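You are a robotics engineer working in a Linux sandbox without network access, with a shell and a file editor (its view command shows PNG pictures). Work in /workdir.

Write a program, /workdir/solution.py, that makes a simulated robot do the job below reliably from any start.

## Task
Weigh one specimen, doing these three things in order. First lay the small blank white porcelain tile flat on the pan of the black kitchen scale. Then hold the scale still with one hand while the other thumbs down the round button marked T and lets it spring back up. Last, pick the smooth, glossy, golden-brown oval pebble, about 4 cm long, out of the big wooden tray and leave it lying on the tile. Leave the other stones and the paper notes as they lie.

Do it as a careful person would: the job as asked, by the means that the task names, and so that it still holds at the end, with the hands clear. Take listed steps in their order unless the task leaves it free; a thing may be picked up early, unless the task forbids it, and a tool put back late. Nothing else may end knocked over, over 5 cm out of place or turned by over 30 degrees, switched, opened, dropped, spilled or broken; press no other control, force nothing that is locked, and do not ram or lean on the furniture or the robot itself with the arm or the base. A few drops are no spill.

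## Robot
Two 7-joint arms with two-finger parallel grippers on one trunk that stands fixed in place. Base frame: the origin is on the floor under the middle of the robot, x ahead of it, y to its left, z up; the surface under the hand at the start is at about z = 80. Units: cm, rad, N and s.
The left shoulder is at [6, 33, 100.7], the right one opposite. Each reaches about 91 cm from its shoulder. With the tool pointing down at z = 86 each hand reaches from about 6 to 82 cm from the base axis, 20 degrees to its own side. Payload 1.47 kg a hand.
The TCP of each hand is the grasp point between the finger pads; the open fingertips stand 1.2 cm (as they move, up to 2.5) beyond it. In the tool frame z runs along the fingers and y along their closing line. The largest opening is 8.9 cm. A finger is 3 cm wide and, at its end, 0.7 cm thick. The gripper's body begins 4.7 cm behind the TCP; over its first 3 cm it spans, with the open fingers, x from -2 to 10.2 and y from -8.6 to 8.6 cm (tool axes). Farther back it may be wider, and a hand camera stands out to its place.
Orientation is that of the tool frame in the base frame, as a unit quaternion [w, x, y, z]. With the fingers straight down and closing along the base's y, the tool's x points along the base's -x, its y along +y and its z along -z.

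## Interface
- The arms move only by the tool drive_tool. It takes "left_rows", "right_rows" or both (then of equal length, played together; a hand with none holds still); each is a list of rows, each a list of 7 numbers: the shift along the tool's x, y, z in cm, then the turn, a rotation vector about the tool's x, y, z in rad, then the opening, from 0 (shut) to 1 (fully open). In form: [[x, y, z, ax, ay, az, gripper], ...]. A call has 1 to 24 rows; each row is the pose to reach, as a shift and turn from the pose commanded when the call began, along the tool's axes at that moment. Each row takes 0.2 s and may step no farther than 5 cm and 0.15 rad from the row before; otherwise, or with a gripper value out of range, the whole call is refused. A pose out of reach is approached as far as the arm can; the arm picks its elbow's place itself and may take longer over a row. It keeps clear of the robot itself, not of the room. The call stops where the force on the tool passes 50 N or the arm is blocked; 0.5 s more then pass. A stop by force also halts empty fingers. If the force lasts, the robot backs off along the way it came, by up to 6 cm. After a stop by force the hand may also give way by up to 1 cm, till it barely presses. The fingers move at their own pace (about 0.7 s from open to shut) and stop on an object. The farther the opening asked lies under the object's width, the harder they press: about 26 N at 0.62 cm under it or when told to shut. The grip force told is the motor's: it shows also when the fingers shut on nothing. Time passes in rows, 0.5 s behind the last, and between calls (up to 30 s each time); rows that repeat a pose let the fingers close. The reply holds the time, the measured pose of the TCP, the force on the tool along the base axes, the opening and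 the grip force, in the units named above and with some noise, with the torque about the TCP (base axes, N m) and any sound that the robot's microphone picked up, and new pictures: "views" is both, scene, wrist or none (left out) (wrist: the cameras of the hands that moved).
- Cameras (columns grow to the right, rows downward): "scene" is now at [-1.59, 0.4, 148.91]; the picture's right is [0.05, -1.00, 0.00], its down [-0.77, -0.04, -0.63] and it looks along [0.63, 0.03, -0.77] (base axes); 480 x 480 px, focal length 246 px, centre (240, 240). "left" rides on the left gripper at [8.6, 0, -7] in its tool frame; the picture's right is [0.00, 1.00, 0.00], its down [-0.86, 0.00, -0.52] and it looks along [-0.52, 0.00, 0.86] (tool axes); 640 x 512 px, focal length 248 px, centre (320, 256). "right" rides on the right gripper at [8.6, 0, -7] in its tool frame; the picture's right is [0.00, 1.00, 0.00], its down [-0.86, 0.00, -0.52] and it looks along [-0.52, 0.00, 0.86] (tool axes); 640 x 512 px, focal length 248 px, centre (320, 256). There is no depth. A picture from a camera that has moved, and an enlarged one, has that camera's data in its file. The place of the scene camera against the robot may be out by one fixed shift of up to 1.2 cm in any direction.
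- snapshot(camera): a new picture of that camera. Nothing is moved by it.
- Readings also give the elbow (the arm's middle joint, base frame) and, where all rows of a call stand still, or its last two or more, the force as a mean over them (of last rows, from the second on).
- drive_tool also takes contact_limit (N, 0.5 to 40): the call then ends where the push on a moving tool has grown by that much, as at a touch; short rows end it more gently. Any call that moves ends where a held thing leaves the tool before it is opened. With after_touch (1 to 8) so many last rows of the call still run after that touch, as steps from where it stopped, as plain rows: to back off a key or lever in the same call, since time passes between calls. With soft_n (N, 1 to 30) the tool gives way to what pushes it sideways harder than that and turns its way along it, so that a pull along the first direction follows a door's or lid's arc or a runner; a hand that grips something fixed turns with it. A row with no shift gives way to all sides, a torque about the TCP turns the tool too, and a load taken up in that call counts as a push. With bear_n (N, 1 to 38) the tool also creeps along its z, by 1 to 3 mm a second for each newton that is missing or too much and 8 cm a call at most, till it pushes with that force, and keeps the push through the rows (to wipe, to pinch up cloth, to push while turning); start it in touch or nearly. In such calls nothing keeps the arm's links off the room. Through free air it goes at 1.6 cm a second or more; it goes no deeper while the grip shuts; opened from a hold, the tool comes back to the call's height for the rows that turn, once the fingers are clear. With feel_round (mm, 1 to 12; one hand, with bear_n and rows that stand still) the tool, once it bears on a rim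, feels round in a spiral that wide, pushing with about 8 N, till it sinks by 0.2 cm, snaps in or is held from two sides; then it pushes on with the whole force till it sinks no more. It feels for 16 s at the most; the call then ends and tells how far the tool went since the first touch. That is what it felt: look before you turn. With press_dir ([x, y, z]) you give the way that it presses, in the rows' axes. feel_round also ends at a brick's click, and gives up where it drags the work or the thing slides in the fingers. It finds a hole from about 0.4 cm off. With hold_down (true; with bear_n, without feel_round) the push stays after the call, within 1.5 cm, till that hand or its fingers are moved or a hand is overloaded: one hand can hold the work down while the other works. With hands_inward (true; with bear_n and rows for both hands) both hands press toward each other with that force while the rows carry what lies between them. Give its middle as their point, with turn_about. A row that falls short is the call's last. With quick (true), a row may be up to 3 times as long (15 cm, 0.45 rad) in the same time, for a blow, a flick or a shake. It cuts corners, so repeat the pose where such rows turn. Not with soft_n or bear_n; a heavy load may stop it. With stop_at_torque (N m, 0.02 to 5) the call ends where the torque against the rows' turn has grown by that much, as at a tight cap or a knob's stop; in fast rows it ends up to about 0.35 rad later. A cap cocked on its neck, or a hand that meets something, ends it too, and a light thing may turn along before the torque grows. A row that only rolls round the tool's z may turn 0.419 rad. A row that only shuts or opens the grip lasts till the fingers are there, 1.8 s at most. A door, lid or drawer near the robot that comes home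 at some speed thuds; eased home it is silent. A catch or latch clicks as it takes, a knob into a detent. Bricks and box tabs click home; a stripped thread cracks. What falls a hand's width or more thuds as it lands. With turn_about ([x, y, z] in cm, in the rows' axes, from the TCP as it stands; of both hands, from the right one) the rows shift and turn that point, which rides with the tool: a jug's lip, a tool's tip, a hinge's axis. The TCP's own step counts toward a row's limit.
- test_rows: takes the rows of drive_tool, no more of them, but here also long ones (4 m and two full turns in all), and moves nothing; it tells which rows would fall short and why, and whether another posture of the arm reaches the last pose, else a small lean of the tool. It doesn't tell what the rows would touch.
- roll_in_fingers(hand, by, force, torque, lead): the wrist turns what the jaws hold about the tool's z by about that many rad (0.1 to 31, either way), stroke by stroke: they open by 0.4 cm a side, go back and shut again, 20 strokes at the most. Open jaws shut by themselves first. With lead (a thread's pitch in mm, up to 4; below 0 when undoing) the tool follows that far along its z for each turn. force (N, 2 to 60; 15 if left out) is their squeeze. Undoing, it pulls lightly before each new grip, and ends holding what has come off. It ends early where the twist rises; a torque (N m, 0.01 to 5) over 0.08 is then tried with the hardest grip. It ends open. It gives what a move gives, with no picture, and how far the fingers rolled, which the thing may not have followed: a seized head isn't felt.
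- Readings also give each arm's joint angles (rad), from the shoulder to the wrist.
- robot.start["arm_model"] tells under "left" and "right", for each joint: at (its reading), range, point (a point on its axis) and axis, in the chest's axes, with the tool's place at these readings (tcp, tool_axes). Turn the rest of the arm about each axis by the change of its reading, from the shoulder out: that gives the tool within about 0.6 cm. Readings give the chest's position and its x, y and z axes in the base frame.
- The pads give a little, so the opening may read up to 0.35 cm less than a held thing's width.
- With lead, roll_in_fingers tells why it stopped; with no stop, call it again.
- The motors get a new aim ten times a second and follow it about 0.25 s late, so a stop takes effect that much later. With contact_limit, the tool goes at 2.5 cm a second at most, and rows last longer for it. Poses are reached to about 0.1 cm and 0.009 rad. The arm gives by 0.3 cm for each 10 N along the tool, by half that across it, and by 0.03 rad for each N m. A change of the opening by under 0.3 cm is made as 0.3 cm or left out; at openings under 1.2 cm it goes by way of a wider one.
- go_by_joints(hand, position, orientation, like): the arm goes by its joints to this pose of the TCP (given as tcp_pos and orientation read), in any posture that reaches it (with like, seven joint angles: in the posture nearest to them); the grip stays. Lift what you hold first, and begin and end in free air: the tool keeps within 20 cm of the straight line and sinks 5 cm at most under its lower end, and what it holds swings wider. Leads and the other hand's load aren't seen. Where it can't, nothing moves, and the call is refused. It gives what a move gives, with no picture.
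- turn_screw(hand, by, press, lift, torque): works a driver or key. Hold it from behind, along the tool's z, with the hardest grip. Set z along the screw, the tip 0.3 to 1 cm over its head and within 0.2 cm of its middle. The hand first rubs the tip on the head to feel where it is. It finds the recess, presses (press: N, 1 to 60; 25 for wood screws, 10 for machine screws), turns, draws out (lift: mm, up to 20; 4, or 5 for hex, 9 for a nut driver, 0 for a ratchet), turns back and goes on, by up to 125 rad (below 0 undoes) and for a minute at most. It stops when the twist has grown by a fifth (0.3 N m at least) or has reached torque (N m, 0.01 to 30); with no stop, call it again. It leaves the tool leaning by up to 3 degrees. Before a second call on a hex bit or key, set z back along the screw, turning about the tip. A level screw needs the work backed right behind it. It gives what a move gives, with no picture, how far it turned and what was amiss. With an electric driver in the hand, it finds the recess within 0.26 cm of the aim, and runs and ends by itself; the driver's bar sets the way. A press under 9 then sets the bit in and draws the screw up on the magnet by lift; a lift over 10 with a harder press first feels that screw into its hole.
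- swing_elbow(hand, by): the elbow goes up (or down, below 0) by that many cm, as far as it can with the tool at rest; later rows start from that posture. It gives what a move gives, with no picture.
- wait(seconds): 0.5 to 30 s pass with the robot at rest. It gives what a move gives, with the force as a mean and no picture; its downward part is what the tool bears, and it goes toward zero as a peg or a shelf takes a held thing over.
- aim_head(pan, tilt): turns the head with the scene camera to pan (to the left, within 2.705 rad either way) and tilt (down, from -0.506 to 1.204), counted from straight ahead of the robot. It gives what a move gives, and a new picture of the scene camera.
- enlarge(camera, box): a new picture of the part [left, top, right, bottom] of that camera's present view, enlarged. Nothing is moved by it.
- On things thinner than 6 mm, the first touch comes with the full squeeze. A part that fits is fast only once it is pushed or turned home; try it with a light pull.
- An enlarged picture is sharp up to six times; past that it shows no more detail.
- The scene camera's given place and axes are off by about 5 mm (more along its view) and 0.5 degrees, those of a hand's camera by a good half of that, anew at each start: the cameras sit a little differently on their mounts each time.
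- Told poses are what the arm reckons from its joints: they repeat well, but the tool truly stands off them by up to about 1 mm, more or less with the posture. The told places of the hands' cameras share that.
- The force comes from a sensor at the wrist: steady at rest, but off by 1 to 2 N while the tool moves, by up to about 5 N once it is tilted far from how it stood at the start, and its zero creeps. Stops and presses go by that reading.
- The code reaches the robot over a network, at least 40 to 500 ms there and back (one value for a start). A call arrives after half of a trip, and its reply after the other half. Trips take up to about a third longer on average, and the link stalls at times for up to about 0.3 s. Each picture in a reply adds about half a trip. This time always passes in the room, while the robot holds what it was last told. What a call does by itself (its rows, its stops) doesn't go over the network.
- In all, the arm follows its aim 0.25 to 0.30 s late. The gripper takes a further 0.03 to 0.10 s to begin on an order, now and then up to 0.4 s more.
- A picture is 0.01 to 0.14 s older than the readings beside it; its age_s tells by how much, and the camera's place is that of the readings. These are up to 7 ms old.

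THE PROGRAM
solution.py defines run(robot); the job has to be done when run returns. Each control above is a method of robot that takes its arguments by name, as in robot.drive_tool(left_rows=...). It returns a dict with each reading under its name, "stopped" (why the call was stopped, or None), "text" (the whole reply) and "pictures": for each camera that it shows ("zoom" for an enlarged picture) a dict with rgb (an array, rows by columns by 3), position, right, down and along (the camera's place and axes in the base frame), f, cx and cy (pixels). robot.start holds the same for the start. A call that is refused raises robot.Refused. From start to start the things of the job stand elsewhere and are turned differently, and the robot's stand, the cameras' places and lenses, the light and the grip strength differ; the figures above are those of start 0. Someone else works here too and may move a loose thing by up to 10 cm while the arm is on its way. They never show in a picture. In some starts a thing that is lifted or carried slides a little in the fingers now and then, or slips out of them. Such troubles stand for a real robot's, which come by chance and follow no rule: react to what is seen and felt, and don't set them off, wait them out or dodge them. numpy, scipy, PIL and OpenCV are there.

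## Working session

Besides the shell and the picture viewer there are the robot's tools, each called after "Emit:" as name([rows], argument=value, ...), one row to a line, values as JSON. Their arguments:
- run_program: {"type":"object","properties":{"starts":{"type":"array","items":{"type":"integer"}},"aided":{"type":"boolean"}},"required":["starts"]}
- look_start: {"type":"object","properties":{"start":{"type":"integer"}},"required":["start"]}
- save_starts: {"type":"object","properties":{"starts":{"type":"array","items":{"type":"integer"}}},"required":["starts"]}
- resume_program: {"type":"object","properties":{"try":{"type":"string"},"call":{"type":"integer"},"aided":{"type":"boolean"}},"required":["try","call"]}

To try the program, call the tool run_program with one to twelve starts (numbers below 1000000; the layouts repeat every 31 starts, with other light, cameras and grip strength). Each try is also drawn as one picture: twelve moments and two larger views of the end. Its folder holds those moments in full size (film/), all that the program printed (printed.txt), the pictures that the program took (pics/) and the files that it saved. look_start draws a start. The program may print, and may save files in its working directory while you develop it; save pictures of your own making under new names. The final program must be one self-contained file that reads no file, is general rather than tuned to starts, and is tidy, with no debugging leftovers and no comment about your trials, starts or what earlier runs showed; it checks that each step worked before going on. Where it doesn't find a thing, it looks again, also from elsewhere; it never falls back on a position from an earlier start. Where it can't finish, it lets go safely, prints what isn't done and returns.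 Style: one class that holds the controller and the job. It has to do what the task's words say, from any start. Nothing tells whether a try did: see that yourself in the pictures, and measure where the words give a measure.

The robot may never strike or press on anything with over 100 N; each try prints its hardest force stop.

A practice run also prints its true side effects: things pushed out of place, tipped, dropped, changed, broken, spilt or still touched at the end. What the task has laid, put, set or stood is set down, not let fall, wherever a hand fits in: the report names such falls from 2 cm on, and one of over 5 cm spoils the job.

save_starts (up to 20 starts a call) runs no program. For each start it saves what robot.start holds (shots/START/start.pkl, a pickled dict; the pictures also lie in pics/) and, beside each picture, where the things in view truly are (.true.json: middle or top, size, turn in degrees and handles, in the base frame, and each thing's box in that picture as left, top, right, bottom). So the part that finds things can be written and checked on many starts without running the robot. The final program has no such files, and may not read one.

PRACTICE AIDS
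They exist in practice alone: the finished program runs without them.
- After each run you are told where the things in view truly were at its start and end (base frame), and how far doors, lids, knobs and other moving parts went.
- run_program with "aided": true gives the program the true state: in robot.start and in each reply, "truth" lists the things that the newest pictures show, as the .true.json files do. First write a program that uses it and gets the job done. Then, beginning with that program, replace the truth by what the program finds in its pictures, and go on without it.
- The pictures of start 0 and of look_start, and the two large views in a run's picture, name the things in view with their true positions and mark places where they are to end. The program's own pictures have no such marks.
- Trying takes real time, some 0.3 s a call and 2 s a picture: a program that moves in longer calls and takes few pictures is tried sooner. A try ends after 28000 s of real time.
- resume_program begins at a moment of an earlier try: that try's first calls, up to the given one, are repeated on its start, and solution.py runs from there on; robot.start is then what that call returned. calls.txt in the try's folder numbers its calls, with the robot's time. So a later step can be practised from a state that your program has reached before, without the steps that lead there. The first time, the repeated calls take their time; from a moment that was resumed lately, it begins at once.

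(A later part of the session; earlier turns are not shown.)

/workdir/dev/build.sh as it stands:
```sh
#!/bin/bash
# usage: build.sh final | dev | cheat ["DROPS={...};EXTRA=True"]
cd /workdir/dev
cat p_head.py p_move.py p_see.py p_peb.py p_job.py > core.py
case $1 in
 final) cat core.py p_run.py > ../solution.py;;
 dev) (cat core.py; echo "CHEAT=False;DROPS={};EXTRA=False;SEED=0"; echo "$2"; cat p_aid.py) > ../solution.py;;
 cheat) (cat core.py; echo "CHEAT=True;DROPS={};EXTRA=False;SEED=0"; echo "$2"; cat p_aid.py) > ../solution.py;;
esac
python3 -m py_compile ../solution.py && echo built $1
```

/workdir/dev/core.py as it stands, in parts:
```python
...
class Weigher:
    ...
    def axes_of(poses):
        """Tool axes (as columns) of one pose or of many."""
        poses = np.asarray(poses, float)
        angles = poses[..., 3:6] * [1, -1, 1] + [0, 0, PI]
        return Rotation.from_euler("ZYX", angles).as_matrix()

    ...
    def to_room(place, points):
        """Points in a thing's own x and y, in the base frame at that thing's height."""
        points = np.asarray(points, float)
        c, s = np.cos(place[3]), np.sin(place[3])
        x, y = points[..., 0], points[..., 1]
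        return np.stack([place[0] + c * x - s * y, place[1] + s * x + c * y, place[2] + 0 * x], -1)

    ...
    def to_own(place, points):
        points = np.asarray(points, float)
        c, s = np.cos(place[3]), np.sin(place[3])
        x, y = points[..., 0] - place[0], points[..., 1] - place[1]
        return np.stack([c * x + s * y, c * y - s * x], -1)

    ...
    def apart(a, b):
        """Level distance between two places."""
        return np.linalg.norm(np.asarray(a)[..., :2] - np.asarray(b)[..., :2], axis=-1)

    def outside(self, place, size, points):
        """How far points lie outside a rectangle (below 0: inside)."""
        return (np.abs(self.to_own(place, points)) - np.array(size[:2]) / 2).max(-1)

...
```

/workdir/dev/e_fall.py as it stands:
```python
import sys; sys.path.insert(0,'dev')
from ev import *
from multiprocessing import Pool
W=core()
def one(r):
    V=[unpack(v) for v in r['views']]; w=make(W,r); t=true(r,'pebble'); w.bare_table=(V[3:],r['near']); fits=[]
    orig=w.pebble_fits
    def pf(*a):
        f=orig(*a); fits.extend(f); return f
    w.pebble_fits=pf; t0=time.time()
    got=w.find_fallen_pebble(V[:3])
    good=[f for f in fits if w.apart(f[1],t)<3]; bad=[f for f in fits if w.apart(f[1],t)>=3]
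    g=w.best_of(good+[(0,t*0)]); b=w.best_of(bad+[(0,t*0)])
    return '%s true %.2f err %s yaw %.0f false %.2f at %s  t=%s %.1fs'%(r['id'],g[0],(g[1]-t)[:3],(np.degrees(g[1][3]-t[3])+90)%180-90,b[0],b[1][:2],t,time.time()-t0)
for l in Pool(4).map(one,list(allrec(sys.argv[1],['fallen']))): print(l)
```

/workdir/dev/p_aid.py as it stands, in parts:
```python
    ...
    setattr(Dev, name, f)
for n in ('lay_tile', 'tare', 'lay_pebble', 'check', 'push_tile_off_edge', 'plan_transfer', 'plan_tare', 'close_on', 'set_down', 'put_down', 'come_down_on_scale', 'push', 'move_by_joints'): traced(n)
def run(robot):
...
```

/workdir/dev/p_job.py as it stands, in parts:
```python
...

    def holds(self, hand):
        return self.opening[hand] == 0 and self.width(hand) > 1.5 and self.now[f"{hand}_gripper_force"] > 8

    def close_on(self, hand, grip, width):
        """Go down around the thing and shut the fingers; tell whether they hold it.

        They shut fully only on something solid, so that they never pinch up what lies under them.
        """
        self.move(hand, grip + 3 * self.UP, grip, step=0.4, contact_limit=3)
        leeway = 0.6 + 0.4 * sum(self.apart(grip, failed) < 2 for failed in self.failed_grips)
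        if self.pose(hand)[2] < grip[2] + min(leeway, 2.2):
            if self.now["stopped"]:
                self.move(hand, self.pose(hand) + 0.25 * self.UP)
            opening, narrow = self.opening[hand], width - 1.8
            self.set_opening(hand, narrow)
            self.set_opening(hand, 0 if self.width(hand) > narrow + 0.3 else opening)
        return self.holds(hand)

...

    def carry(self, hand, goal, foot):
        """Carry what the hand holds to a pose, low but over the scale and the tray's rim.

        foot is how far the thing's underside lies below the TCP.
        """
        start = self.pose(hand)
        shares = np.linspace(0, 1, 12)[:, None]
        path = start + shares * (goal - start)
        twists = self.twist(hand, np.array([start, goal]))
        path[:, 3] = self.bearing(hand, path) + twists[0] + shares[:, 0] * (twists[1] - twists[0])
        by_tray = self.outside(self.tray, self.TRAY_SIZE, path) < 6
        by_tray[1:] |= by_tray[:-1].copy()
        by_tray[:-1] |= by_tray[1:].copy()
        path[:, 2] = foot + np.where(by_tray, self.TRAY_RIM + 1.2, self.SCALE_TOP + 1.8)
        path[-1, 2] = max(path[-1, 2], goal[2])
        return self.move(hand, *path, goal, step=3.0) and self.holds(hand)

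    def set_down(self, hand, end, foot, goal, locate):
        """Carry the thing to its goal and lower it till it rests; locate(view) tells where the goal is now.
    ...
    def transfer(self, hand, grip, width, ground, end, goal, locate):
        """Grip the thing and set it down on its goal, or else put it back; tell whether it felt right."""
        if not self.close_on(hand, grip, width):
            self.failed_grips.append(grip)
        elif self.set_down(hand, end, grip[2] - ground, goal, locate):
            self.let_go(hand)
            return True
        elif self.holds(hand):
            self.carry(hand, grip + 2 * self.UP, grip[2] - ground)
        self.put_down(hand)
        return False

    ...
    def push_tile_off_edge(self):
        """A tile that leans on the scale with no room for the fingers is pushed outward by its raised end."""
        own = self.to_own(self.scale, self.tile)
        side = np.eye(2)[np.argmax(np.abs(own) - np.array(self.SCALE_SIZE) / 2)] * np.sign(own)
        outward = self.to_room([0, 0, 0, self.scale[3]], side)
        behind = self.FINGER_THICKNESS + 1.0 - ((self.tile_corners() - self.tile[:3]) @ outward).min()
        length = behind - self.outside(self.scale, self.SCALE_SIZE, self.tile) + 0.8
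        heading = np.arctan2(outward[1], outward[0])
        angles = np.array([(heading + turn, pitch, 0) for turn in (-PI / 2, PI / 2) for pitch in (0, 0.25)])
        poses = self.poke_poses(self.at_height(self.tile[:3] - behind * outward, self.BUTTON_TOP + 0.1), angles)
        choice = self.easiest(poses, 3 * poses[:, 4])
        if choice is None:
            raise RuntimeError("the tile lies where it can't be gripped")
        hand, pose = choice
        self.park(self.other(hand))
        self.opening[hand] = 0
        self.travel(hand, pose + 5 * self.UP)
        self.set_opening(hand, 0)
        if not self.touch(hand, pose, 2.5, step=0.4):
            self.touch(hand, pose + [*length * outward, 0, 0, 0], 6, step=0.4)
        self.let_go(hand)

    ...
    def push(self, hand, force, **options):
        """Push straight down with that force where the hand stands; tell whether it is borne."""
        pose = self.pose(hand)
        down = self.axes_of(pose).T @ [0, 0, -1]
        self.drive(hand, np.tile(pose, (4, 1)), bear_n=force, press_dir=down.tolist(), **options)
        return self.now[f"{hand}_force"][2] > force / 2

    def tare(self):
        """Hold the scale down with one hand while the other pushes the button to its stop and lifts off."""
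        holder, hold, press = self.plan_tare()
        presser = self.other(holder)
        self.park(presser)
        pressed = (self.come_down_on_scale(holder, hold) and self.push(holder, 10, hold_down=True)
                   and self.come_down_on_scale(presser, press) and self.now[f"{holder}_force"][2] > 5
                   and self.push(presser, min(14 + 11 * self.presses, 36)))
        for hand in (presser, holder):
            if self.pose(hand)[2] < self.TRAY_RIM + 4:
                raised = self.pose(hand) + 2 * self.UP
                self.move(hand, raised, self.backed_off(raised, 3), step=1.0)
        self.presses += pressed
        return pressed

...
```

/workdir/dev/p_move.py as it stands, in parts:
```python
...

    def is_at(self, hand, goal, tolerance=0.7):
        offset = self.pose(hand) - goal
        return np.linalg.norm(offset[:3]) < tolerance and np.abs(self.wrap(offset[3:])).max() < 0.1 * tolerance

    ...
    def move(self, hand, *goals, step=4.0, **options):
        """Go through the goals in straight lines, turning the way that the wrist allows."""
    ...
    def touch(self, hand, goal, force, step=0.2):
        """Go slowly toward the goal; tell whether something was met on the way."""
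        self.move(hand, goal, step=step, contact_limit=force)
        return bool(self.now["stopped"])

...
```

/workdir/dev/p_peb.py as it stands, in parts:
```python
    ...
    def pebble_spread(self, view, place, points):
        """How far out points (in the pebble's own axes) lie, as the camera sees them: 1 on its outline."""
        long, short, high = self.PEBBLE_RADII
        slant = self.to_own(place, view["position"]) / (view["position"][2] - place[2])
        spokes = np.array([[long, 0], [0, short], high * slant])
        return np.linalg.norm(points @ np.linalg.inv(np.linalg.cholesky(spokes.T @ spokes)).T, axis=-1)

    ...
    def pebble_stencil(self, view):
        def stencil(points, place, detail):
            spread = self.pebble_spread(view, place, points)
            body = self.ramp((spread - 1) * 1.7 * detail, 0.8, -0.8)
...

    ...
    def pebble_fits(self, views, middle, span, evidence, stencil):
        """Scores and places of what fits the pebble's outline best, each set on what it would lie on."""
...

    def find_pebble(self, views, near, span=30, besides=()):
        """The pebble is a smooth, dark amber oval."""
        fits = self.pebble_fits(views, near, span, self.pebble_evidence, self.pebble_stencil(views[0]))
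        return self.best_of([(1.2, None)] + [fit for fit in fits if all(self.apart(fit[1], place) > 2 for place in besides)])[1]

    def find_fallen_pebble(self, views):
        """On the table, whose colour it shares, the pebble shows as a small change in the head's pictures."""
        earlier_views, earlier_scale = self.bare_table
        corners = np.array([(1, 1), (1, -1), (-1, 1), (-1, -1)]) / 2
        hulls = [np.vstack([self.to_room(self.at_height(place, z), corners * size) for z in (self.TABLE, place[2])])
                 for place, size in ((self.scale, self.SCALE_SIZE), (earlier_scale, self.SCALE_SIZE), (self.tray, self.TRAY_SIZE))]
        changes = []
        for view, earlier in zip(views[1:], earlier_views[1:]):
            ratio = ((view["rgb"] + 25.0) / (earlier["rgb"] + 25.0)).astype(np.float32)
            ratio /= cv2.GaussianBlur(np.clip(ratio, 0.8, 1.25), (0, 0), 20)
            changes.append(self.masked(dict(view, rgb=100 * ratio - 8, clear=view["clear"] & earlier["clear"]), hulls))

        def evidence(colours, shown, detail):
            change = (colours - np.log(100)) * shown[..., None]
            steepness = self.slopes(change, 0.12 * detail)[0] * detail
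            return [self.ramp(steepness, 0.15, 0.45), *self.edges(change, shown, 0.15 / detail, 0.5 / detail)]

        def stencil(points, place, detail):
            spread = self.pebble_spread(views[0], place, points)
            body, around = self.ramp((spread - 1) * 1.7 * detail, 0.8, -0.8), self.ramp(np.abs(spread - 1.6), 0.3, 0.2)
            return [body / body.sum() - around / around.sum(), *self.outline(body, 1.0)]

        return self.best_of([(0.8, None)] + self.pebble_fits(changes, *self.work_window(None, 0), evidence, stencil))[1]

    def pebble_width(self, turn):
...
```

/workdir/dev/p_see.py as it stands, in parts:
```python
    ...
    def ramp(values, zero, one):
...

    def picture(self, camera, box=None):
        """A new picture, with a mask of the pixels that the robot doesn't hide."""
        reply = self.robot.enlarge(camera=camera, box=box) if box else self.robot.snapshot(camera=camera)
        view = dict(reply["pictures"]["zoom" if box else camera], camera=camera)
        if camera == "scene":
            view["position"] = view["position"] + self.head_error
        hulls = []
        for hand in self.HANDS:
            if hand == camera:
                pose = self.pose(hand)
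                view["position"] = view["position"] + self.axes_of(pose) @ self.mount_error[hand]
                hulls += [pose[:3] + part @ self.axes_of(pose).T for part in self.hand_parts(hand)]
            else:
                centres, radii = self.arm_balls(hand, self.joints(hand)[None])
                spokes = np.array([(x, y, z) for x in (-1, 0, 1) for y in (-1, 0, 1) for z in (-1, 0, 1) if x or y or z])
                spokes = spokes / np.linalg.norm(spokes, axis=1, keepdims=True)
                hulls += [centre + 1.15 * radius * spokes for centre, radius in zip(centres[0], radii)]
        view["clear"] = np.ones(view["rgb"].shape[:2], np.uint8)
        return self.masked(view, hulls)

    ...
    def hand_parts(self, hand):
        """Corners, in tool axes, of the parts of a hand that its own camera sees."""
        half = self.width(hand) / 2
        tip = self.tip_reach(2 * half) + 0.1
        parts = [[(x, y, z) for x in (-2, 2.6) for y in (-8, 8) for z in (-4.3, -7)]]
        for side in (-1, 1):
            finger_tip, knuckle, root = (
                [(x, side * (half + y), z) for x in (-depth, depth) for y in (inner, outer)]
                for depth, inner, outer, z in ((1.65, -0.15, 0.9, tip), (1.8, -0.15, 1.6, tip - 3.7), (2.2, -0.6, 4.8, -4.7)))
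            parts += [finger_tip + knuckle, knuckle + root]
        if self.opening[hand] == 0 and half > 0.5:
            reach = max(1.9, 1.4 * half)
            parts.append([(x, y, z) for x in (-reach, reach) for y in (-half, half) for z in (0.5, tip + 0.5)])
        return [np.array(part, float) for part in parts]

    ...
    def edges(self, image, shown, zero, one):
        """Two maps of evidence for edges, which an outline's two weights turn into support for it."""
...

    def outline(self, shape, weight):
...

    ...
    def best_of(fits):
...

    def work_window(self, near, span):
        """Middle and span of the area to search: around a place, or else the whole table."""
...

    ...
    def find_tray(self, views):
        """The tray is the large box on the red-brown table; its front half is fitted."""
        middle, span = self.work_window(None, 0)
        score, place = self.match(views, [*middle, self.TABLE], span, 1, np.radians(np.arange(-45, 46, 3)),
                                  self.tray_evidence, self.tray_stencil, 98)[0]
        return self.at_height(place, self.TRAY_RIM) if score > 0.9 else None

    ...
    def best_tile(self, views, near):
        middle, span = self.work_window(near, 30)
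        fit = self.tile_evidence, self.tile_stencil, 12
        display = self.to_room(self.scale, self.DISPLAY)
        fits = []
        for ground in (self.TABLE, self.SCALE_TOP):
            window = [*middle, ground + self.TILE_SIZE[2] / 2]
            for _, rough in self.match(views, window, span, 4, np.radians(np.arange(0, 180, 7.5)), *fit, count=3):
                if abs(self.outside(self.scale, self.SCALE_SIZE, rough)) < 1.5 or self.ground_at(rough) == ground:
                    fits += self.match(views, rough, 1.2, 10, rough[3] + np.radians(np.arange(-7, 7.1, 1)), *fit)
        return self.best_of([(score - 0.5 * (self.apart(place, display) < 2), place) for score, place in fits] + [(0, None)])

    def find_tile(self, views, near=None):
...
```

```bash
cd /workdir; grep -n "SEE tile\|crowding\|<< plan_tr\|DROP\|>> lay\|push_tile" runs/009_start12/log.txt | cut -c1-190 | sed -n 8,42p
```

```text
22:<< plan_transfer ('right', array([32.67, 31.84, 82.58,  1.33,  0.15,  0.  ]), np.float64(5.0), array([45.17, 11.5 , 84.38,  1.05,  0.15,  0.  ]))
24:SEE tile [('right', 11)] got [34.85 24.35 80.3   1.34] err [-0.05 -0.05  0.    1.  ] score 1.17 tilt 0
25:crowding [0.   0.1  0.   0.23 0.   0.   0.   0.   0.   0.08]
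27:<< plan_transfer ('right', array([34.85, 24.35, 82.38,  1.34,  0.  ,  0.  ]), np.float64(5.0), array([45.12, 11.42, 84.18,  1.05,  0.  ,  0.  ]))
29:SEE tile [('right', 12)] got [34.75 24.45 80.3   1.34] err [-0.15  0.05  0.    1.  ] score 1.56 tilt 0
30:crowding [0.   0.08 0.   0.21 0.   0.   0.   0.   0.   0.07]
32:<< plan_transfer ('right', array([34.75, 24.45, 82.38,  1.34,  0.  ,  0.  ]), np.float64(5.0), array([45.12, 11.42, 84.18,  1.05,  0.  ,  0.  ]))
40:DROP edge [36.8  20.44 85.98  1.27  0.   -0.  ]
50:SEE tile [('right', 13)] got [35.38 20.77 82.1   1.1 ] err [-0.42  0.07  0.7   1.  ] score 1.14 tilt 27
52:>> lay_tile 67.4 
54:SEE tile [('scene', 14), ('scene', 15), ('scene', 16)] got [35.9  18.9  82.1   1.18] err [ 0.1 -1.8  0.7  5.5] score 1.42 tilt 27
55:crowding [0.   0.09 0.   0.23 0.   0.5  0.5  0.5  0.44 0.5 ]
57:<< plan_transfer ('left', array([34.98, 19.28, 82.11, -0.39,  0.  ,  0.  ]), np.float64(6.5), array([44.38, 11.92, 83.91,  5.76,  0.  ,  0.  ]))
59:SEE tile [('left', 17)] got [35.5  21.   82.1   1.06] err [-0.3  0.3  0.7 -1. ] score 1.12 tilt 27
60:crowding [0.   0.01 0.   0.09 0.   0.44 0.31 0.5  0.17 0.5 ]
62:<< plan_transfer ('left', array([35.5 , 21.  , 82.11, -0.51,  0.  ,  0.  ]), np.float64(6.5), array([45.25, 11.42, 83.91,  5.76,  0.  ,  0.  ]))
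64:SEE tile [('left', 18)] got None err None score 0.97 tilt 27
66:SEE tile [('left', 19)] got [35.85 20.9  80.3   1.09] err [ 0.05  0.2  -1.1   0.5 ] score 1.61 tilt 27
67:crowding [0.   0.04 0.   0.17 0.   0.45 0.32 0.5  0.18 0.5 ]
69:<< plan_transfer ('left', array([35.85, 20.9 , 82.11, -0.48,  0.  ,  0.  ]), np.float64(6.5), array([45.25, 11.42, 83.91,  5.5 ,  0.  ,  0.  ]))
71:SEE tile [('left', 20)] got None err None score 0.96 tilt 27
73:SEE tile [('left', 21)] got [35.75 20.85 80.3   1.09] err [-0.05  0.15 -1.1   0.5 ] score 1.56 tilt 27
74:crowding [0.   0.03 0.   0.16 0.   0.45 0.33 0.5  0.19 0.5 ]
76:<< plan_transfer ('left', array([35.75, 20.85, 82.11, -0.48,  0.  ,  0.  ]), np.float64(6.5), array([45.25, 11.42, 83.91,  5.5 ,  0.  ,  0.  ]))
78:SEE tile [('left', 22)] got None err None score 0.97 tilt 27
80:SEE tile [('left', 23)] got [35.8  20.9  80.3   1.09] err [ 0.   0.2 -1.1  0.5] score 1.58 tilt 27
81:crowding [0.   0.04 0.   0.16 0.   0.45 0.32 0.5  0.18 0.5 ]
83:<< plan_transfer ('left', array([35.8 , 20.9 , 82.11, -0.48,  0.  ,  0.  ]), np.float64(6.5), array([45.25, 11.42, 83.91,  5.5 ,  0.  ,  0.  ]))
85:SEE tile [('left', 24)] got None err None score 0.96 tilt 27
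87:SEE tile [('left', 25)] got [35.8  20.95 80.3   1.09] err [ 0.    0.25 -1.1   0.5 ] score 1.6 tilt 27
92:SEE tile [('left', 26)] got [35.38 20.73 82.1   1.13] err [-0.42  0.03  0.7   2.5 ] score 1.01 tilt 27
94:>> lay_tile 125.1 
96:SEE tile [('scene', 27), ('scene', 28), ('scene', 29)] got [35.9  18.9  82.1   1.18] err [ 0.1 -1.8  0.7  5.5] score 1.42 tilt 27
97:crowding [0.   0.09 0.   0.23 0.   0.5  0.5  0.5  0.44 0.5 ]
99:<< plan_transfer ('left', array([34.98, 19.28, 82.11, -0.39,  0.  ,  0.  ]), np.float64(6.5), array([44.38, 11.92, 83.91,  5.76,  0.  ,  0.  ]))
```

```bash
cd /workdir; python3 - <<'E'
def sub(p, old, new):
    s=open(p).read(); assert s.count(old)==1,(p,old,s.count(old)); open(p,'w').write(s.replace(old,new))
P='dev/p_peb.py'
sub(P,'''            return [self.ramp(steepness, 0.15, 0.45), *self.edges(change, shown, 0.15 / detail, 0.5 / detail)]
''','''            return [self.ramp(steepness, 0.35, 0.85), *self.edges(change, shown, 0.45 / detail, 1.1 / detail)]
''')
sub(P,'''            spread = self.pebble_spread(views[0], place, points)
            body, around = self.ramp((spread - 1) * 1.7 * detail, 0.8, -0.8), self.ramp(np.abs(spread - 1.6), 0.3, 0.2)
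            return [body / body.sum() - around / around.sum(), *self.outline(body, 1.0)]
''','''            spread = self.pebble_spread(views[0], place, points)
            body, around = self.ramp(spread, 1.15, 1.05), self.ramp(np.abs(spread - 1.5), 0.35, 0.25)
            return [body / body.sum() - around / around.sum(), *self.outline(body, 0.5)]
''')
sub(P,'''        return self.best_of([(0.8, None)] + self.pebble_fits(changes, *self.work_window(None, 0), evidence, stencil))[1]
''','''        fits = self.pebble_fits(changes, *self.work_window(None, 0), evidence, stencil)
        return self.best_pebble(fits, 0.35)
''')
sub(P,'''    def find_pebble(self, views, near, span=30, besides=()):
        """The pebble is a smooth, dark amber oval."""
        fits = self.pebble_fits(views, near, span, self.pebble_evidence, self.pebble_stencil(views[0]))
        return self.best_of([(1.2, None)] + [fit for fit in fits if all(self.apart(fit[1], place) > 2 for place in besides)])[1]
''','''    def best_pebble(self, fits, least, besides=()):
        return self.best_of([(least, None)] + [fit for fit in fits if all(self.apart(fit[1], place) > 2 for place in besides)])[1]

    def find_pebble(self, views, near, span=30, besides=()):
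        """The pebble is a smooth, dark amber oval."""
        return self.best_pebble(self.pebble_fits(views, near, span, self.pebble_evidence, self.pebble_stencil(views[0])), 1.2, besides)
''')
S='dev/p_see.py'
sub(S,'''            if hand == camera:
                pose = self.pose(hand)
                view["position"] = view["position"] + self.axes_of(pose) @ self.mount_error[hand]
                hulls += [pose[:3] + part @ self.axes_of(pose).T for part in self.hand_parts(hand)]
''','''            pose = self.pose(hand)
            hulls += [pose[:3] + part @ self.axes_of(pose).T for part in self.hand_parts(hand)]
            if hand == camera:
                view["position"] = view["position"] + self.axes_of(pose) @ self.mount_error[hand]
''')
sub(S,'"""Corners, in tool axes, of the parts of a hand that its own camera sees."""','"""Corners, in tool axes, of a hand\'s palm, of its fingers and of what they hold."""')
sub(S,'''        return self.best_of([(score - 0.5 * (self.apart(place, display) < 2), place) for score, place in fits] + [(0, None)])
''','''        last_seen = np.full(2, np.inf) if self.tile is None else self.tile
        return self.best_of([(0, None)] + [(score - 0.5 * (self.apart(place, display) < 2) + 0.25 * (self.apart(place, last_seen) < 1.5), place)
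                                           for score, place in fits])
''')
J='dev/p_job.py'
sub(J,'''    def carry(self, hand, goal, foot):''','''    def away_from_scale(self, point):
        """The level direction that leads straight off the scale's nearest side."""
        own = self.to_own(self.scale, point)
        side = np.eye(2)[np.argmax(np.abs(own) - np.array(self.SCALE_SIZE) / 2)] * np.sign(own)
        return np.array([*self.to_room([0, 0, 0, self.scale[3]], side), 0, 0, 0])

    def lift(self, hand, ground):
        """Raise what was gripped. The scale's top overhangs, so a thing beside it is first drawn clear."""
        pose = self.pose(hand)
        if ground < self.TRAY_FLOOR and self.outside(self.scale, self.SCALE_SIZE, pose) < 6:
            self.touch(hand, pose + 2.5 * self.away_from_scale(pose) + 0.1 * self.UP, 4, step=0.5)
        return self.holds(hand) and self.move(hand, self.pose(hand) + 3 * self.UP, step=1.5) and self.holds(hand)

    def carry(self, hand, goal, foot):''')
sub(J,'''        if not self.close_on(hand, grip, width):
            self.failed_grips.append(grip)
        elif self.set_down(''','''        unloaded = self.force(hand)
        if not (self.close_on(hand, grip, width) and self.lift(hand, ground) and unloaded - self.force(hand) < 1.8):
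            self.failed_grips.append(grip)
        elif self.set_down(''')
sub(J,'''        own = self.to_own(self.scale, self.tile)
        side = np.eye(2)[np.argmax(np.abs(own) - np.array(self.SCALE_SIZE) / 2)] * np.sign(own)
        outward = self.to_room([0, 0, 0, self.scale[3]], side)
''','''        outward = self.away_from_scale(self.tile)[:3]
''')
sub(J,'''        return self.now[f"{hand}_force"][2] > force / 2''','''        return self.force(hand) > force / 2''')
sub(J,'''self.now[f"{holder}_force"][2] > 5''','''self.force(holder) > 5''')
sub('dev/p_move.py','''    def is_at(self, hand''','''    def force(self, hand):
        """The upward force on the tool."""
        return self.now[f"{hand}_force"][2]

    def is_at(self, hand''')
E
python3 dev/e_fall.py '009*' | cut -c1-110 | head -20; dev/build.sh dev "DROPS={'tile':['edge'],'pebble':['table']}"
```

```text
009_10:36 true 0.84 err [ 0.03 -0.08  0.05] yaw -2 false 0.56 at [60.73 61.4 ]  t=[ 54.4  -10.5   81.1   -0.49
009_10:40 true 0.80 err [ 0.13 -0.08  0.05] yaw 13 false 0.53 at [61.03 61.6 ]  t=[ 54.4  -10.5   81.1   -0.49
009_10:44 true 0.69 err [ 0.17 -0.09  0.05] yaw 8 false 0.56 at [61.13 61.6 ]  t=[55.   -8.8  81.1  -0.66] 6.1
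009_10:48 true 0.72 err [-0.36  0.    0.05] yaw -9 false 0.55 at [61.03 61.6 ]  t=[54.8  -7.1  81.1  -0.63] 5.
009_10:52 true 0.73 err [-0.03  0.    0.05] yaw 6 false 0.55 at [61.03 61.6 ]  t=[54.7  -7.1  81.1  -0.63] 6.0
009_10:56 true 0.82 err [ 0.13 -0.    0.05] yaw 5 false 0.54 at [61.03 61.6 ]  t=[54.4  -5.4  81.1  -0.61] 5.9
009_10:60 true 0.75 err [-0.04  0.09  0.05] yaw -7 false 0.55 at [61.03 61.6 ]  t=[54.5 -3.9 81.1 -0.4] 6.4s
009_10:64 true 0.75 err [-0.14  0.09  0.05] yaw 8 false 0.50 at [ 62.42 -62.12]  t=[54.5 -3.9 81.1 -0.4] 5.6s
009_9:55 true 0.83 err [-0.38  0.29  0.05] yaw 14 false 0.45 at [59.11 60.71]  t=[ 28.   -29.5   81.1   -1.29]
009_9:59 true 0.83 err [-0.38  0.26  0.05] yaw 14 false 0.47 at [59.11 60.71]  t=[ 28.   -29.4   81.1   -1.29]
009_9:63 true 0.96 err [-0.32  0.21  0.05] yaw 1 false 0.47 at [59.11 60.71]  t=[ 27.1  -27.9   81.1   -1.33] 
009_9:67 true 0.94 err [-0.32  0.27  0.05] yaw 17 false 0.46 at [59.11 60.71]  t=[ 27.1  -26.1   81.1   -1.34]
009_9:71 true 0.92 err [-0.32  0.27  0.05] yaw 17 false 0.47 at [59.11 60.71]  t=[ 27.1  -26.1   81.1   -1.34]
009_9:75 true 0.83 err [-0.37  0.3   0.05] yaw 3 false 0.47 at [59.11 60.68]  t=[ 26.3  -24.5   81.1   -1.36] 
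009_9:79 true 0.84 err [-0.37  0.26  0.05] yaw 4 false 0.47 at [59.11 60.68]  t=[ 26.4  -22.7   81.1   -1.38] 
009_9:83 true 0.84 err [-0.27  0.26  0.05] yaw 5 false 0.48 at [59.11 60.71]  t=[ 26.3 -22.6  81.1  -1.4] 5.8s
009_9:87 true 0.85 err [-0.32  0.21  0.05] yaw -1 false 0.45 at [59.11 60.71]  t=[ 24.9  -21.7   81.1   -1.82]
009_9:91 true 0.78 err [-0.58  0.4   0.05] yaw 45 false 0.46 at [59.11 60.71]  t=[ 25.5  -20.2   81.1   -1.83]
built dev
```

```bash
cd /workdir; python3 - <<'E'
def sub(p, old, new):
    s=open(p).read(); assert s.count(old)==1,(p,old,s.count(old)); open(p,'w').write(s.replace(old,new))
P='dev/p_peb.py'
sub(P,'''        fits = self.pebble_fits(changes, *self.work_window(None, 0), evidence, stencil)
        return self.best_pebble(fits, 0.35)
''','''        middle, span = self.work_window(None, 0)
        fits = self.pebble_fits(changes, middle, span - [10, 20], evidence, stencil)
        return self.best_of([(0.35, None)] + [(score - 0.1 * self.failures_at(place), place) for score, place in fits])[1]
''')
sub(P,'''    def best_pebble(self, fits, least, besides=()):
        return self.best_of([(least, None)] + [fit for fit in fits if all(self.apart(fit[1], place) > 2 for place in besides)])[1]

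    def find_pebble(self, views, near, span=30, besides=()):
        """The pebble is a smooth, dark amber oval."""
        return self.best_pebble(self.pebble_fits(views, near, span, self.pebble_evidence, self.pebble_stencil(views[0])), 1.2, besides)
''','''    def find_pebble(self, views, near, span=30, besides=()):
        """The pebble is a smooth, dark amber oval."""
        fits = self.pebble_fits(views, near, span, self.pebble_evidence, self.pebble_stencil(views[0]))
        return self.best_of([(1.2, None)] + [fit for fit in fits if all(self.apart(fit[1], place) > 2 for place in besides)])[1]
''')
J='dev/p_job.py'
sub(J,'''        leeway = 0.6 + 0.4 * sum(self.apart(grip, failed) < 2 for failed in self.failed_grips)
        if self.pose(hand)[2] < grip[2] + min(leeway, 2.2):''','''        if self.pose(hand)[2] < grip[2] + min(0.6 + 0.4 * self.failures_at(grip), 2.2):''')
sub(J,'''    def holds(self, hand):''','''    def failures_at(self, place):
        return sum(self.apart(place, failed) < 2 for failed in self.failed_grips)

    def holds(self, hand):''')
E
sed -i "s/'put_down', 'come_down_on_scale'/'put_down', 'lift', 'come_down_on_scale'/" dev/p_aid.py; dev/build.sh dev "DROPS={'tile':['edge'],'pebble':['table']}"
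```

```text
built dev
```

Emit:
run_program(starts=[9,10,11,12], aided=true)

```text
start 9: the program ran to its end; ended at 308 s after 135 calls; force stops 0; side effects: none; picture: runs/010_start9/film.png
truly, at the start (base frame, cm): porcelain streak plate middle [35.5, 17.7, 80.3], turned -41.0 degrees; kitchen scale pan top [32.7, -12.9, 81.8], turned 168.0 degrees; kitchen scale middle [33.1, -11.1, 80.9], turned 168.0 degrees; kitchen scale tare button middle [29.5, -1.6, 81.9], slid to -0.0 (shut 0.0, open 0.2); tumbled carnelian middle [67.3, 3.1, 82.0], turned -90.0 degrees; big amethyst cluster middle [56.2, -12.3, 82.9], turned -90.0 degrees; pale amethyst middle [60.9, -14.1, 82.9], turned -90.0 degrees; dark blue dyed geode half middle [56.1, 19.9, 81.7], turned -90.0 degrees; red agate geode middle [56.5, 10.5, 81.9], turned -90.0 degrees; long dark amethyst middle [60.5, -9.1, 82.4], turned -90.0 degrees; narrow geode half middle [57.6, 13.2, 81.7], turned -90.0 degrees; bismuth crystal middle [57.2, -4.4, 81.6], turned -90.0 degrees; pink geodes note middle [57.5, 20.3, 80.8], its own corners [[54.6, 22.6, 80.8], [55.4, 17.7, 80.8], [59.7, 17.7, 80.8], [60.5, 22.6, 80.8]], 100% lying open; teal dyed geode half middle [58.7, 22.2, 81.7], turned -90.0 degrees; peach stilbite on basalt middle [56.8, 3.2, 82.0], turned -90.0 degrees; round desert rose middle [55.5, 31.0, 82.7], turned -90.0 degrees
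truly, at the end (base frame, cm): porcelain streak plate middle [32.7, -13.0, 82.1], turned -59.0 degrees; kitchen scale pan top [32.7, -12.9, 81.8], turned 168.0 degrees; kitchen scale middle [33.1, -11.1, 80.9], turned 168.0 degrees; kitchen scale tare button middle [29.5, -1.6, 81.9], slid to -0.0 (shut 0.0, open 0.2); tumbled carnelian middle [32.9, -13.0, 83.4], turned 90.0 degrees; steel pin magnet middle [59.0, -44.0, 81.3], turned -90.0 degrees; magnifying glass middle [58.0, 55.0, 80.9], turned -82.0 degrees; gypsum fan middle [58.3, 29.4, 82.3], turned -90.0 degrees; nail brush middle [56.0, -66.0, 81.7], turned -80.0 degrees; big desert rose middle [62.9, 31.4, 83.4], turned -90.0 degrees; small gypsum fan middle [59.2, 26.5, 82.0], turned -90.0 degrees; teal dyed geode half middle [58.7, 22.2, 81.7], turned -90.0 degrees; trigger spray bottle middle [53.0, 78.0, 91.2], turned -90.0 degrees; brown chalcedony nodule middle [62.8, 24.3, 82.2], turned -90.0 degrees; spray bottle trigger middle [53.0, 81.1, 98.0], turned to -0.0 degrees (shut 0.0, open 20.0); microfibre cloth middle [38.0, -80.1, 80.3], its own corners [[21.5, -63.1, 80.3], [21.3, -95.5, 80.4], [53.6, -96.3, 80.3], [53.8, -64.0, 80.5]], 100% lying open
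truly, parts that move: kitchen scale tare button slides from 0 (shut) to 2 (open) mm: -0 at the start, -0 to 2 on the way, -0 at the end; spray bottle trigger turns from 0 (shut) to 20 (open) degrees: -0 at the start, -0 to -0 on the way, -0 at the end
Done: the pebble lies on the tile, on the tared scale.

start 10: the program ran to its end; ended at 247 s after 110 calls; force stops 0; side effects: none; picture: runs/010_start10/film.png
truly, at the start (base frame, cm): porcelain streak plate middle [33.1, 31.7, 80.3], turned 152.0 degrees; kitchen scale pan top [41.5, -29.7, 81.8], turned 145.0 degrees; kitchen scale middle [42.5, -28.2, 80.9], turned 145.0 degrees; kitchen scale tare button middle [43.0, -18.0, 81.9], slid to -0.0 (shut 0.0, open 0.2); tumbled carnelian middle [72.3, 8.1, 82.0], turned -90.0 degrees; red agate geode middle [61.5, 15.5, 81.9], turned -90.0 degrees; peach stilbite on basalt middle [61.8, 8.2, 82.0], turned -90.0 degrees; green stilbite note middle [61.2, 8.4, 80.8], its own corners [[59.0, 11.4, 80.8], [58.9, 5.6, 80.8], [64.1, 6.6, 80.8], [63.8, 10.5, 80.8]], 100% lying open; narrow geode half middle [62.6, 18.2, 81.7], turned -90.0 degrees; dark blue dyed geode half middle [61.1, 24.9, 81.7], turned -90.0 degrees; steel pin magnet middle [64.0, -39.0, 81.3], turned -90.0 degrees; green bismuth note middle [62.4, 2.0, 80.8], its own corners [[60.1, 4.3, 80.9], [59.6, 0.1, 80.8], [64.8, -0.7, 80.8], [64.6, 4.7, 80.8]], 100% lying open; bismuth crystal middle [62.2, 0.6, 81.6], turned -90.0 degrees; big amethyst cluster middle [61.2, -7.3, 82.9], turned -90.0 degrees; pink geodes note middle [62.5, 25.3, 80.8], its own corners [[59.6, 27.6, 80.8], [60.4, 22.7, 80.8], [64.7, 22.7, 80.8], [65.5, 27.6, 80.8]], 100% lying open; small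 grey geode half middle [65.4, 21.9, 81.6], turned -90.0 degrees
truly, at the end (base frame, cm): porcelain streak plate middle [41.4, -29.9, 82.1], turned 104.0 degrees; kitchen scale pan top [41.5, -29.7, 81.8], turned 145.0 degrees; kitchen scale middle [42.5, -28.2, 80.9], turned 145.0 degrees; kitchen scale tare button middle [43.0, -18.0, 81.9], slid to -0.0 (shut 0.0, open 0.2); tumbled carnelian middle [41.0, -29.9, 83.5], turned -15.0 degrees; steel pin magnet middle [64.0, -39.0, 81.3], turned -90.0 degrees; gypsum fan middle [63.3, 34.4, 82.3], turned -90.0 degrees; nail brush middle [61.0, -61.0, 81.7], turned -80.0 degrees; magnifying glass middle [63.0, 60.0, 80.9], turned -82.0 degrees; small gypsum fan middle [64.2, 31.5, 82.0], turned -90.0 degrees; dark blue dyed geode half middle [61.1, 24.9, 81.7], turned -90.0 degrees; teal dyed geode half middle [63.7, 27.2, 81.7], turned -90.0 degrees; big desert rose middle [67.9, 36.4, 83.4], turned -90.0 degrees; microfibre cloth middle [43.0, -75.1, 80.3], its own corners [[26.5, -58.1, 80.3], [26.3, -90.5, 80.4], [58.6, -91.3, 80.3], [58.8, -59.0, 80.5]], 100% lying open; pink geodes note middle [62.5, 25.3, 80.8], its own corners [[59.6, 27.6, 80.8], [60.4, 22.7, 80.8], [64.7, 22.7, 80.8], [65.5, 27.6, 80.8]], 100% lying open; brown chalcedony nodule middle [67.8, 29.3, 82.2], turned -90.0 degrees
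truly, parts that move: kitchen scale tare button slides from 0 (shut) to 2 (open) mm: -0 at the start, -0 to 2 on the way, -0 at the end
Done: the pebble lies on the tile, on the tared scale.

start 11: the program ran to its end; ended at 382 s after 150 calls; force stops 0; side effects: none; picture: runs/010_start11/film.png
truly, at the start (base frame, cm): porcelain streak plate middle [30.5, 10.4, 80.3], turned -146.0 degrees; kitchen scale pan top [34.6, -9.8, 81.8], turned -108.0 degrees; kitchen scale middle [32.9, -9.2, 80.9], turned -108.0 degrees; kitchen scale tare button middle [23.0, -11.8, 81.9], slid to -0.0 (shut 0.0, open 0.2); tumbled carnelian middle [67.3, 8.1, 82.0], turned -90.0 degrees; big amethyst cluster middle [56.2, -7.3, 82.9], turned -90.0 degrees; pale amethyst middle [60.9, -9.1, 82.9], turned -90.0 degrees; long dark amethyst middle [60.5, -4.1, 82.4], turned -90.0 degrees; bismuth crystal middle [57.2, 0.6, 81.6], turned -90.0 degrees; green bismuth note middle [57.4, 2.0, 80.8], its own corners [[55.1, 4.3, 80.9], [54.6, 0.1, 80.8], [59.8, -0.7, 80.8], [59.6, 4.7, 80.8]], 100% lying open; grey and purple jasper middle [66.9, -7.9, 82.2], turned -90.0 degrees; alabaster slab middle [60.9, 2.0, 81.4], turned -90.0 degrees; green magnesite note middle [62.3, 3.1, 80.8], its own corners [[59.3, 5.3, 80.9], [60.0, 0.6, 80.8], [64.0, -0.2, 80.8], [64.9, 5.7, 80.8]], 100% lying open; white magnesite slab middle [63.3, 2.5, 81.5], turned -90.0 degrees; steel pin magnet middle [59.0, -39.0, 81.3], turned -90.0 degrees; peach stilbite on basalt middle [56.8, 8.2, 82.0], turned -90.0 degrees
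truly, at the end (base frame, cm): porcelain streak plate middle [34.9, -9.6, 82.1], turned -179.0 degrees; kitchen scale pan top [34.6, -9.8, 81.8], turned -108.0 degrees; kitchen scale middle [32.9, -9.2, 80.9], turned -108.0 degrees; kitchen scale tare button middle [23.0, -11.8, 81.9], slid to -0.0 (shut 0.0, open 0.2); tumbled carnelian middle [34.8, -10.3, 83.4], turned -91.0 degrees; round desert rose middle [55.5, 36.0, 82.7], turned -90.0 degrees; curled pink heart note middle [56.5, 40.6, 81.6], its own corners [[54.4, 41.1, 83.6], [54.4, 38.7, 80.8], [59.0, 39.4, 80.8], [59.0, 41.2, 82.8]], 62% lying open; gypsum fan middle [58.3, 34.4, 82.3], turned -90.0 degrees; steel pin magnet middle [59.0, -39.0, 81.3], turned -90.0 degrees; nail brush middle [56.0, -61.0, 81.7], turned -80.0 degrees; magnifying glass middle [58.0, 60.0, 80.9], turned -82.0 degrees; small gypsum fan middle [59.2, 31.5, 82.0], turned -90.0 degrees; big desert rose middle [62.9, 36.4, 83.4], turned -90.0 degrees; dark blue dyed geode half middle [56.1, 24.9, 81.7], turned -90.0 degrees; teal dyed geode half middle [58.7, 27.2, 81.7], turned -90.0 degrees; pink geodes note middle [57.5, 25.3, 80.8], its own corners [[54.6, 27.6, 80.8], [55.4, 22.7, 80.8], [59.7, 22.7, 80.8], [60.5, 27.6, 80.8]], 100% lying open
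truly, parts that move: kitchen scale tare button slides from 0 (shut) to 2 (open) mm: -0 at the start, -0 to 2 on the way, -0 at the end
Done: the pebble lies on the tile, on the tared scale.

start 12: the program ran to its end; ended at 226 s after 93 calls; force stops 0; side effects: none; picture: runs/010_start12/film.png
truly, at the start (base frame, cm): porcelain streak plate middle [32.8, 31.7, 80.3], turned -104.0 degrees; kitchen scale pan top [45.3, 11.3, 81.8], turned 4.0 degrees; kitchen scale middle [45.4, 9.5, 80.9], turned 4.0 degrees; kitchen scale tare button middle [51.5, 1.3, 81.9], slid to -0.0 (shut 0.0, open 0.2); tumbled carnelian middle [72.3, 8.1, 82.0], turned -90.0 degrees; big amethyst cluster middle [61.2, -7.3, 82.9], turned -90.0 degrees; bismuth crystal middle [62.2, 0.6, 81.6], turned -90.0 degrees; pale amethyst middle [65.9, -9.1, 82.9], turned -90.0 degrees; long dark amethyst middle [65.5, -4.1, 82.4], turned -90.0 degrees; round desert rose middle [60.5, 36.0, 82.7], turned -90.0 degrees; dark blue dyed geode half middle [61.1, 24.9, 81.7], turned -90.0 degrees; peach stilbite on basalt middle [61.8, 8.2, 82.0], turned -90.0 degrees; green stilbite note middle [61.2, 8.4, 80.8], its own corners [[59.0, 11.4, 80.8], [58.9, 5.6, 80.8], [64.1, 6.6, 80.8], [63.8, 10.5, 80.8]], 100% lying open; alabaster slab middle [65.9, 2.0, 81.4], turned -90.0 degrees; gypsum fan middle [63.3, 34.4, 82.3], turned -90.0 degrees; teal dyed geode half middle [63.7, 27.2, 81.7], turned -90.0 degrees
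truly, at the end (base frame, cm): porcelain streak plate middle [45.7, 11.0, 82.1], turned -120.0 degrees; kitchen scale pan top [45.3, 11.3, 81.8], turned 4.0 degrees; kitchen scale middle [45.4, 9.5, 80.9], turned 4.0 degrees; kitchen scale tare button middle [51.5, 1.3, 81.9], slid to -0.0 (shut 0.0, open 0.2); tumbled carnelian middle [45.6, 11.1, 83.5], turned -105.0 degrees; round desert rose middle [60.5, 36.0, 82.7], turned -90.0 degrees; curled pink heart note middle [61.5, 40.6, 81.6], its own corners [[59.4, 41.1, 83.6], [59.4, 38.7, 80.8], [64.0, 39.4, 80.8], [64.0, 41.2, 82.8]], 62% lying open; gypsum fan middle [63.3, 34.4, 82.3], turned -90.0 degrees; nail brush middle [61.0, -61.0, 81.7], turned -80.0 degrees; magnifying glass middle [63.0, 60.0, 80.9], turned -82.0 degrees; small gypsum fan middle [64.2, 31.5, 82.0], turned -90.0 degrees; dark blue dyed geode half middle [61.1, 24.9, 81.7], turned -90.0 degrees; teal dyed geode half middle [63.7, 27.2, 81.7], turned -90.0 degrees; big desert rose middle [67.9, 36.4, 83.4], turned -90.0 degrees; microfibre cloth middle [43.0, -75.1, 80.3], its own corners [[26.5, -58.1, 80.3], [26.3, -90.5, 80.4], [58.6, -91.3, 80.3], [58.8, -59.0, 80.5]], 100% lying open; pink geodes note middle [62.5, 25.3, 80.8], its own corners [[59.6, 27.6, 80.8], [60.4, 22.7, 80.8], [64.7, 22.7, 80.8], [65.5, 27.6, 80.8]], 100% lying open
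truly, parts that move: kitchen scale tare button slides from 0 (shut) to 2 (open) mm: -0 at the start, -0 to 2 on the way, -0 at the end
Done: the pebble lies on the tile, on the tared scale.
```

```bash
cd /workdir; cat dev/lg.sh; for s in 9 11; do echo == $s; grep "DROP\|SEE fallen\|SEE pebble\|>> lay\|>> tare\|<< close_on\|<< lift\|<< set_down\|push_tile\|SEE zero\|held thing" runs/010_start$s/log.txt | cut -c1-150; done
```

```text
#!/bin/bash
# usage: lg.sh run-glob regex [width]
for d in /workdir/runs/$1; do echo "== $(basename $d)"; sed -e 's/ q \[[^]]*\]//' -e 's/; the commanded.*//' -e 's/np.float64//' $d/log.txt | grep -E "$2" | cut -c1-${3:-170}; done
== 9
>> lay_tile 26.2 
<< close_on False
>> lay_tile 56.0 
<< close_on True
<< lift True
DROP edge [30.51  2.05 85.98  2.23 -0.   -0.  ]
<< set_down False
>> lay_tile 97.3 
>> push_tile_off_edge 113.1 
>> lay_tile 128.9 
<< close_on True
<< lift True
<< set_down True
>> tare 172.8 
SEE zero True
>> lay_pebble 217.8 
SEE pebble [('scene', 37), ('scene', 38), ('scene', 39), ('scene', 40), ('scene', 41)] got [66.76  3.01 81.95  1.31] err [ -0.54  -0.09  -0.05 -15.  ]
SEE pebble [('left', 42)] got [67.45  2.87 81.95  1.57] err [ 0.15 -0.23 -0.05  0.  ] score 1.69 tilt 0
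SEE pebble [('left', 43)] got [67.57  2.88 81.95  2.09] err [ 0.27 -0.22 -0.05 30.  ] score 1.58 tilt 0
<< close_on True
<< lift True
DROP table [45.93 -4.75 90.18 -0.4  -0.    0.  ]
<< set_down False
SEE pebble [('left', 44)] got None err None score 1.08 tilt 170
>> lay_pebble 259.2 
SEE fallen 45 [47.09  9.48 81.15  2.09] err [-0.31 -0.12  0.15] true [47.4   9.6  81.    1.55] [0.75, 0.34, 0.32, 0.34, 0.28, 0.05] head [ 0.15 -0.75 
<< close_on True
<< lift True
<< set_down True
SEE pebble [('right', 49)] got [ 32.92 -13.08  83.55   1.57] err [ 0.02 -0.08  0.15  0.  ] score 1.72 tilt 157
== 11
>> lay_tile 28.9 
<< close_on False
>> lay_tile 63.5 
<< close_on True
<< lift True
DROP edge [34.42  0.05 85.98  0.45  0.   -0.  ]
<< set_down False
>> lay_tile 105.4 
>> push_tile_off_edge 121.0 
>> lay_tile 138.8 
>> lay_tile 187.7 
<< close_on True
<< lift True
<< set_down True
>> tare 240.3 
SEE zero True
>> lay_pebble 282.1 
SEE pebble [('scene', 46), ('scene', 47), ('scene', 48), ('scene', 49), ('scene', 50)] got [67.44  8.68 81.95  1.31] err [  0.14   0.58  -0.05 -15.  ]
SEE pebble [('left', 51)] got [67.32  8.18 81.95  1.57] err [ 0.02  0.08 -0.05  0.  ] score 1.7 tilt 0
SEE pebble [('left', 52)] got [67.24  8.18 81.95  1.83] err [-0.06  0.08 -0.05 15.  ] score 1.65 tilt 0
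<< close_on True
<< lift True
DROP table [47.94  0.04 90.18 -0.38  0.    0.  ]
<< set_down False
SEE pebble [('left', 53)] got None err None score 1.01 tilt 161
>> lay_pebble 327.9 
SEE fallen 54 [39.92 43.24 81.15  2.88] err [-0.38  1.14  0.15] true [40.3 42.1 81.  -0.4] [0.97, 0.62, 0.35, 0.45, 0.04, 0.04] head [-0.4  0.9  0. ]
<< close_on True
<< lift True
<< set_down True
SEE pebble [('left', 58)] got [ 34.79 -10.16  83.55   1.57] err [-0.01  0.14  0.15  1.  ] score 1.62 tilt 157
```

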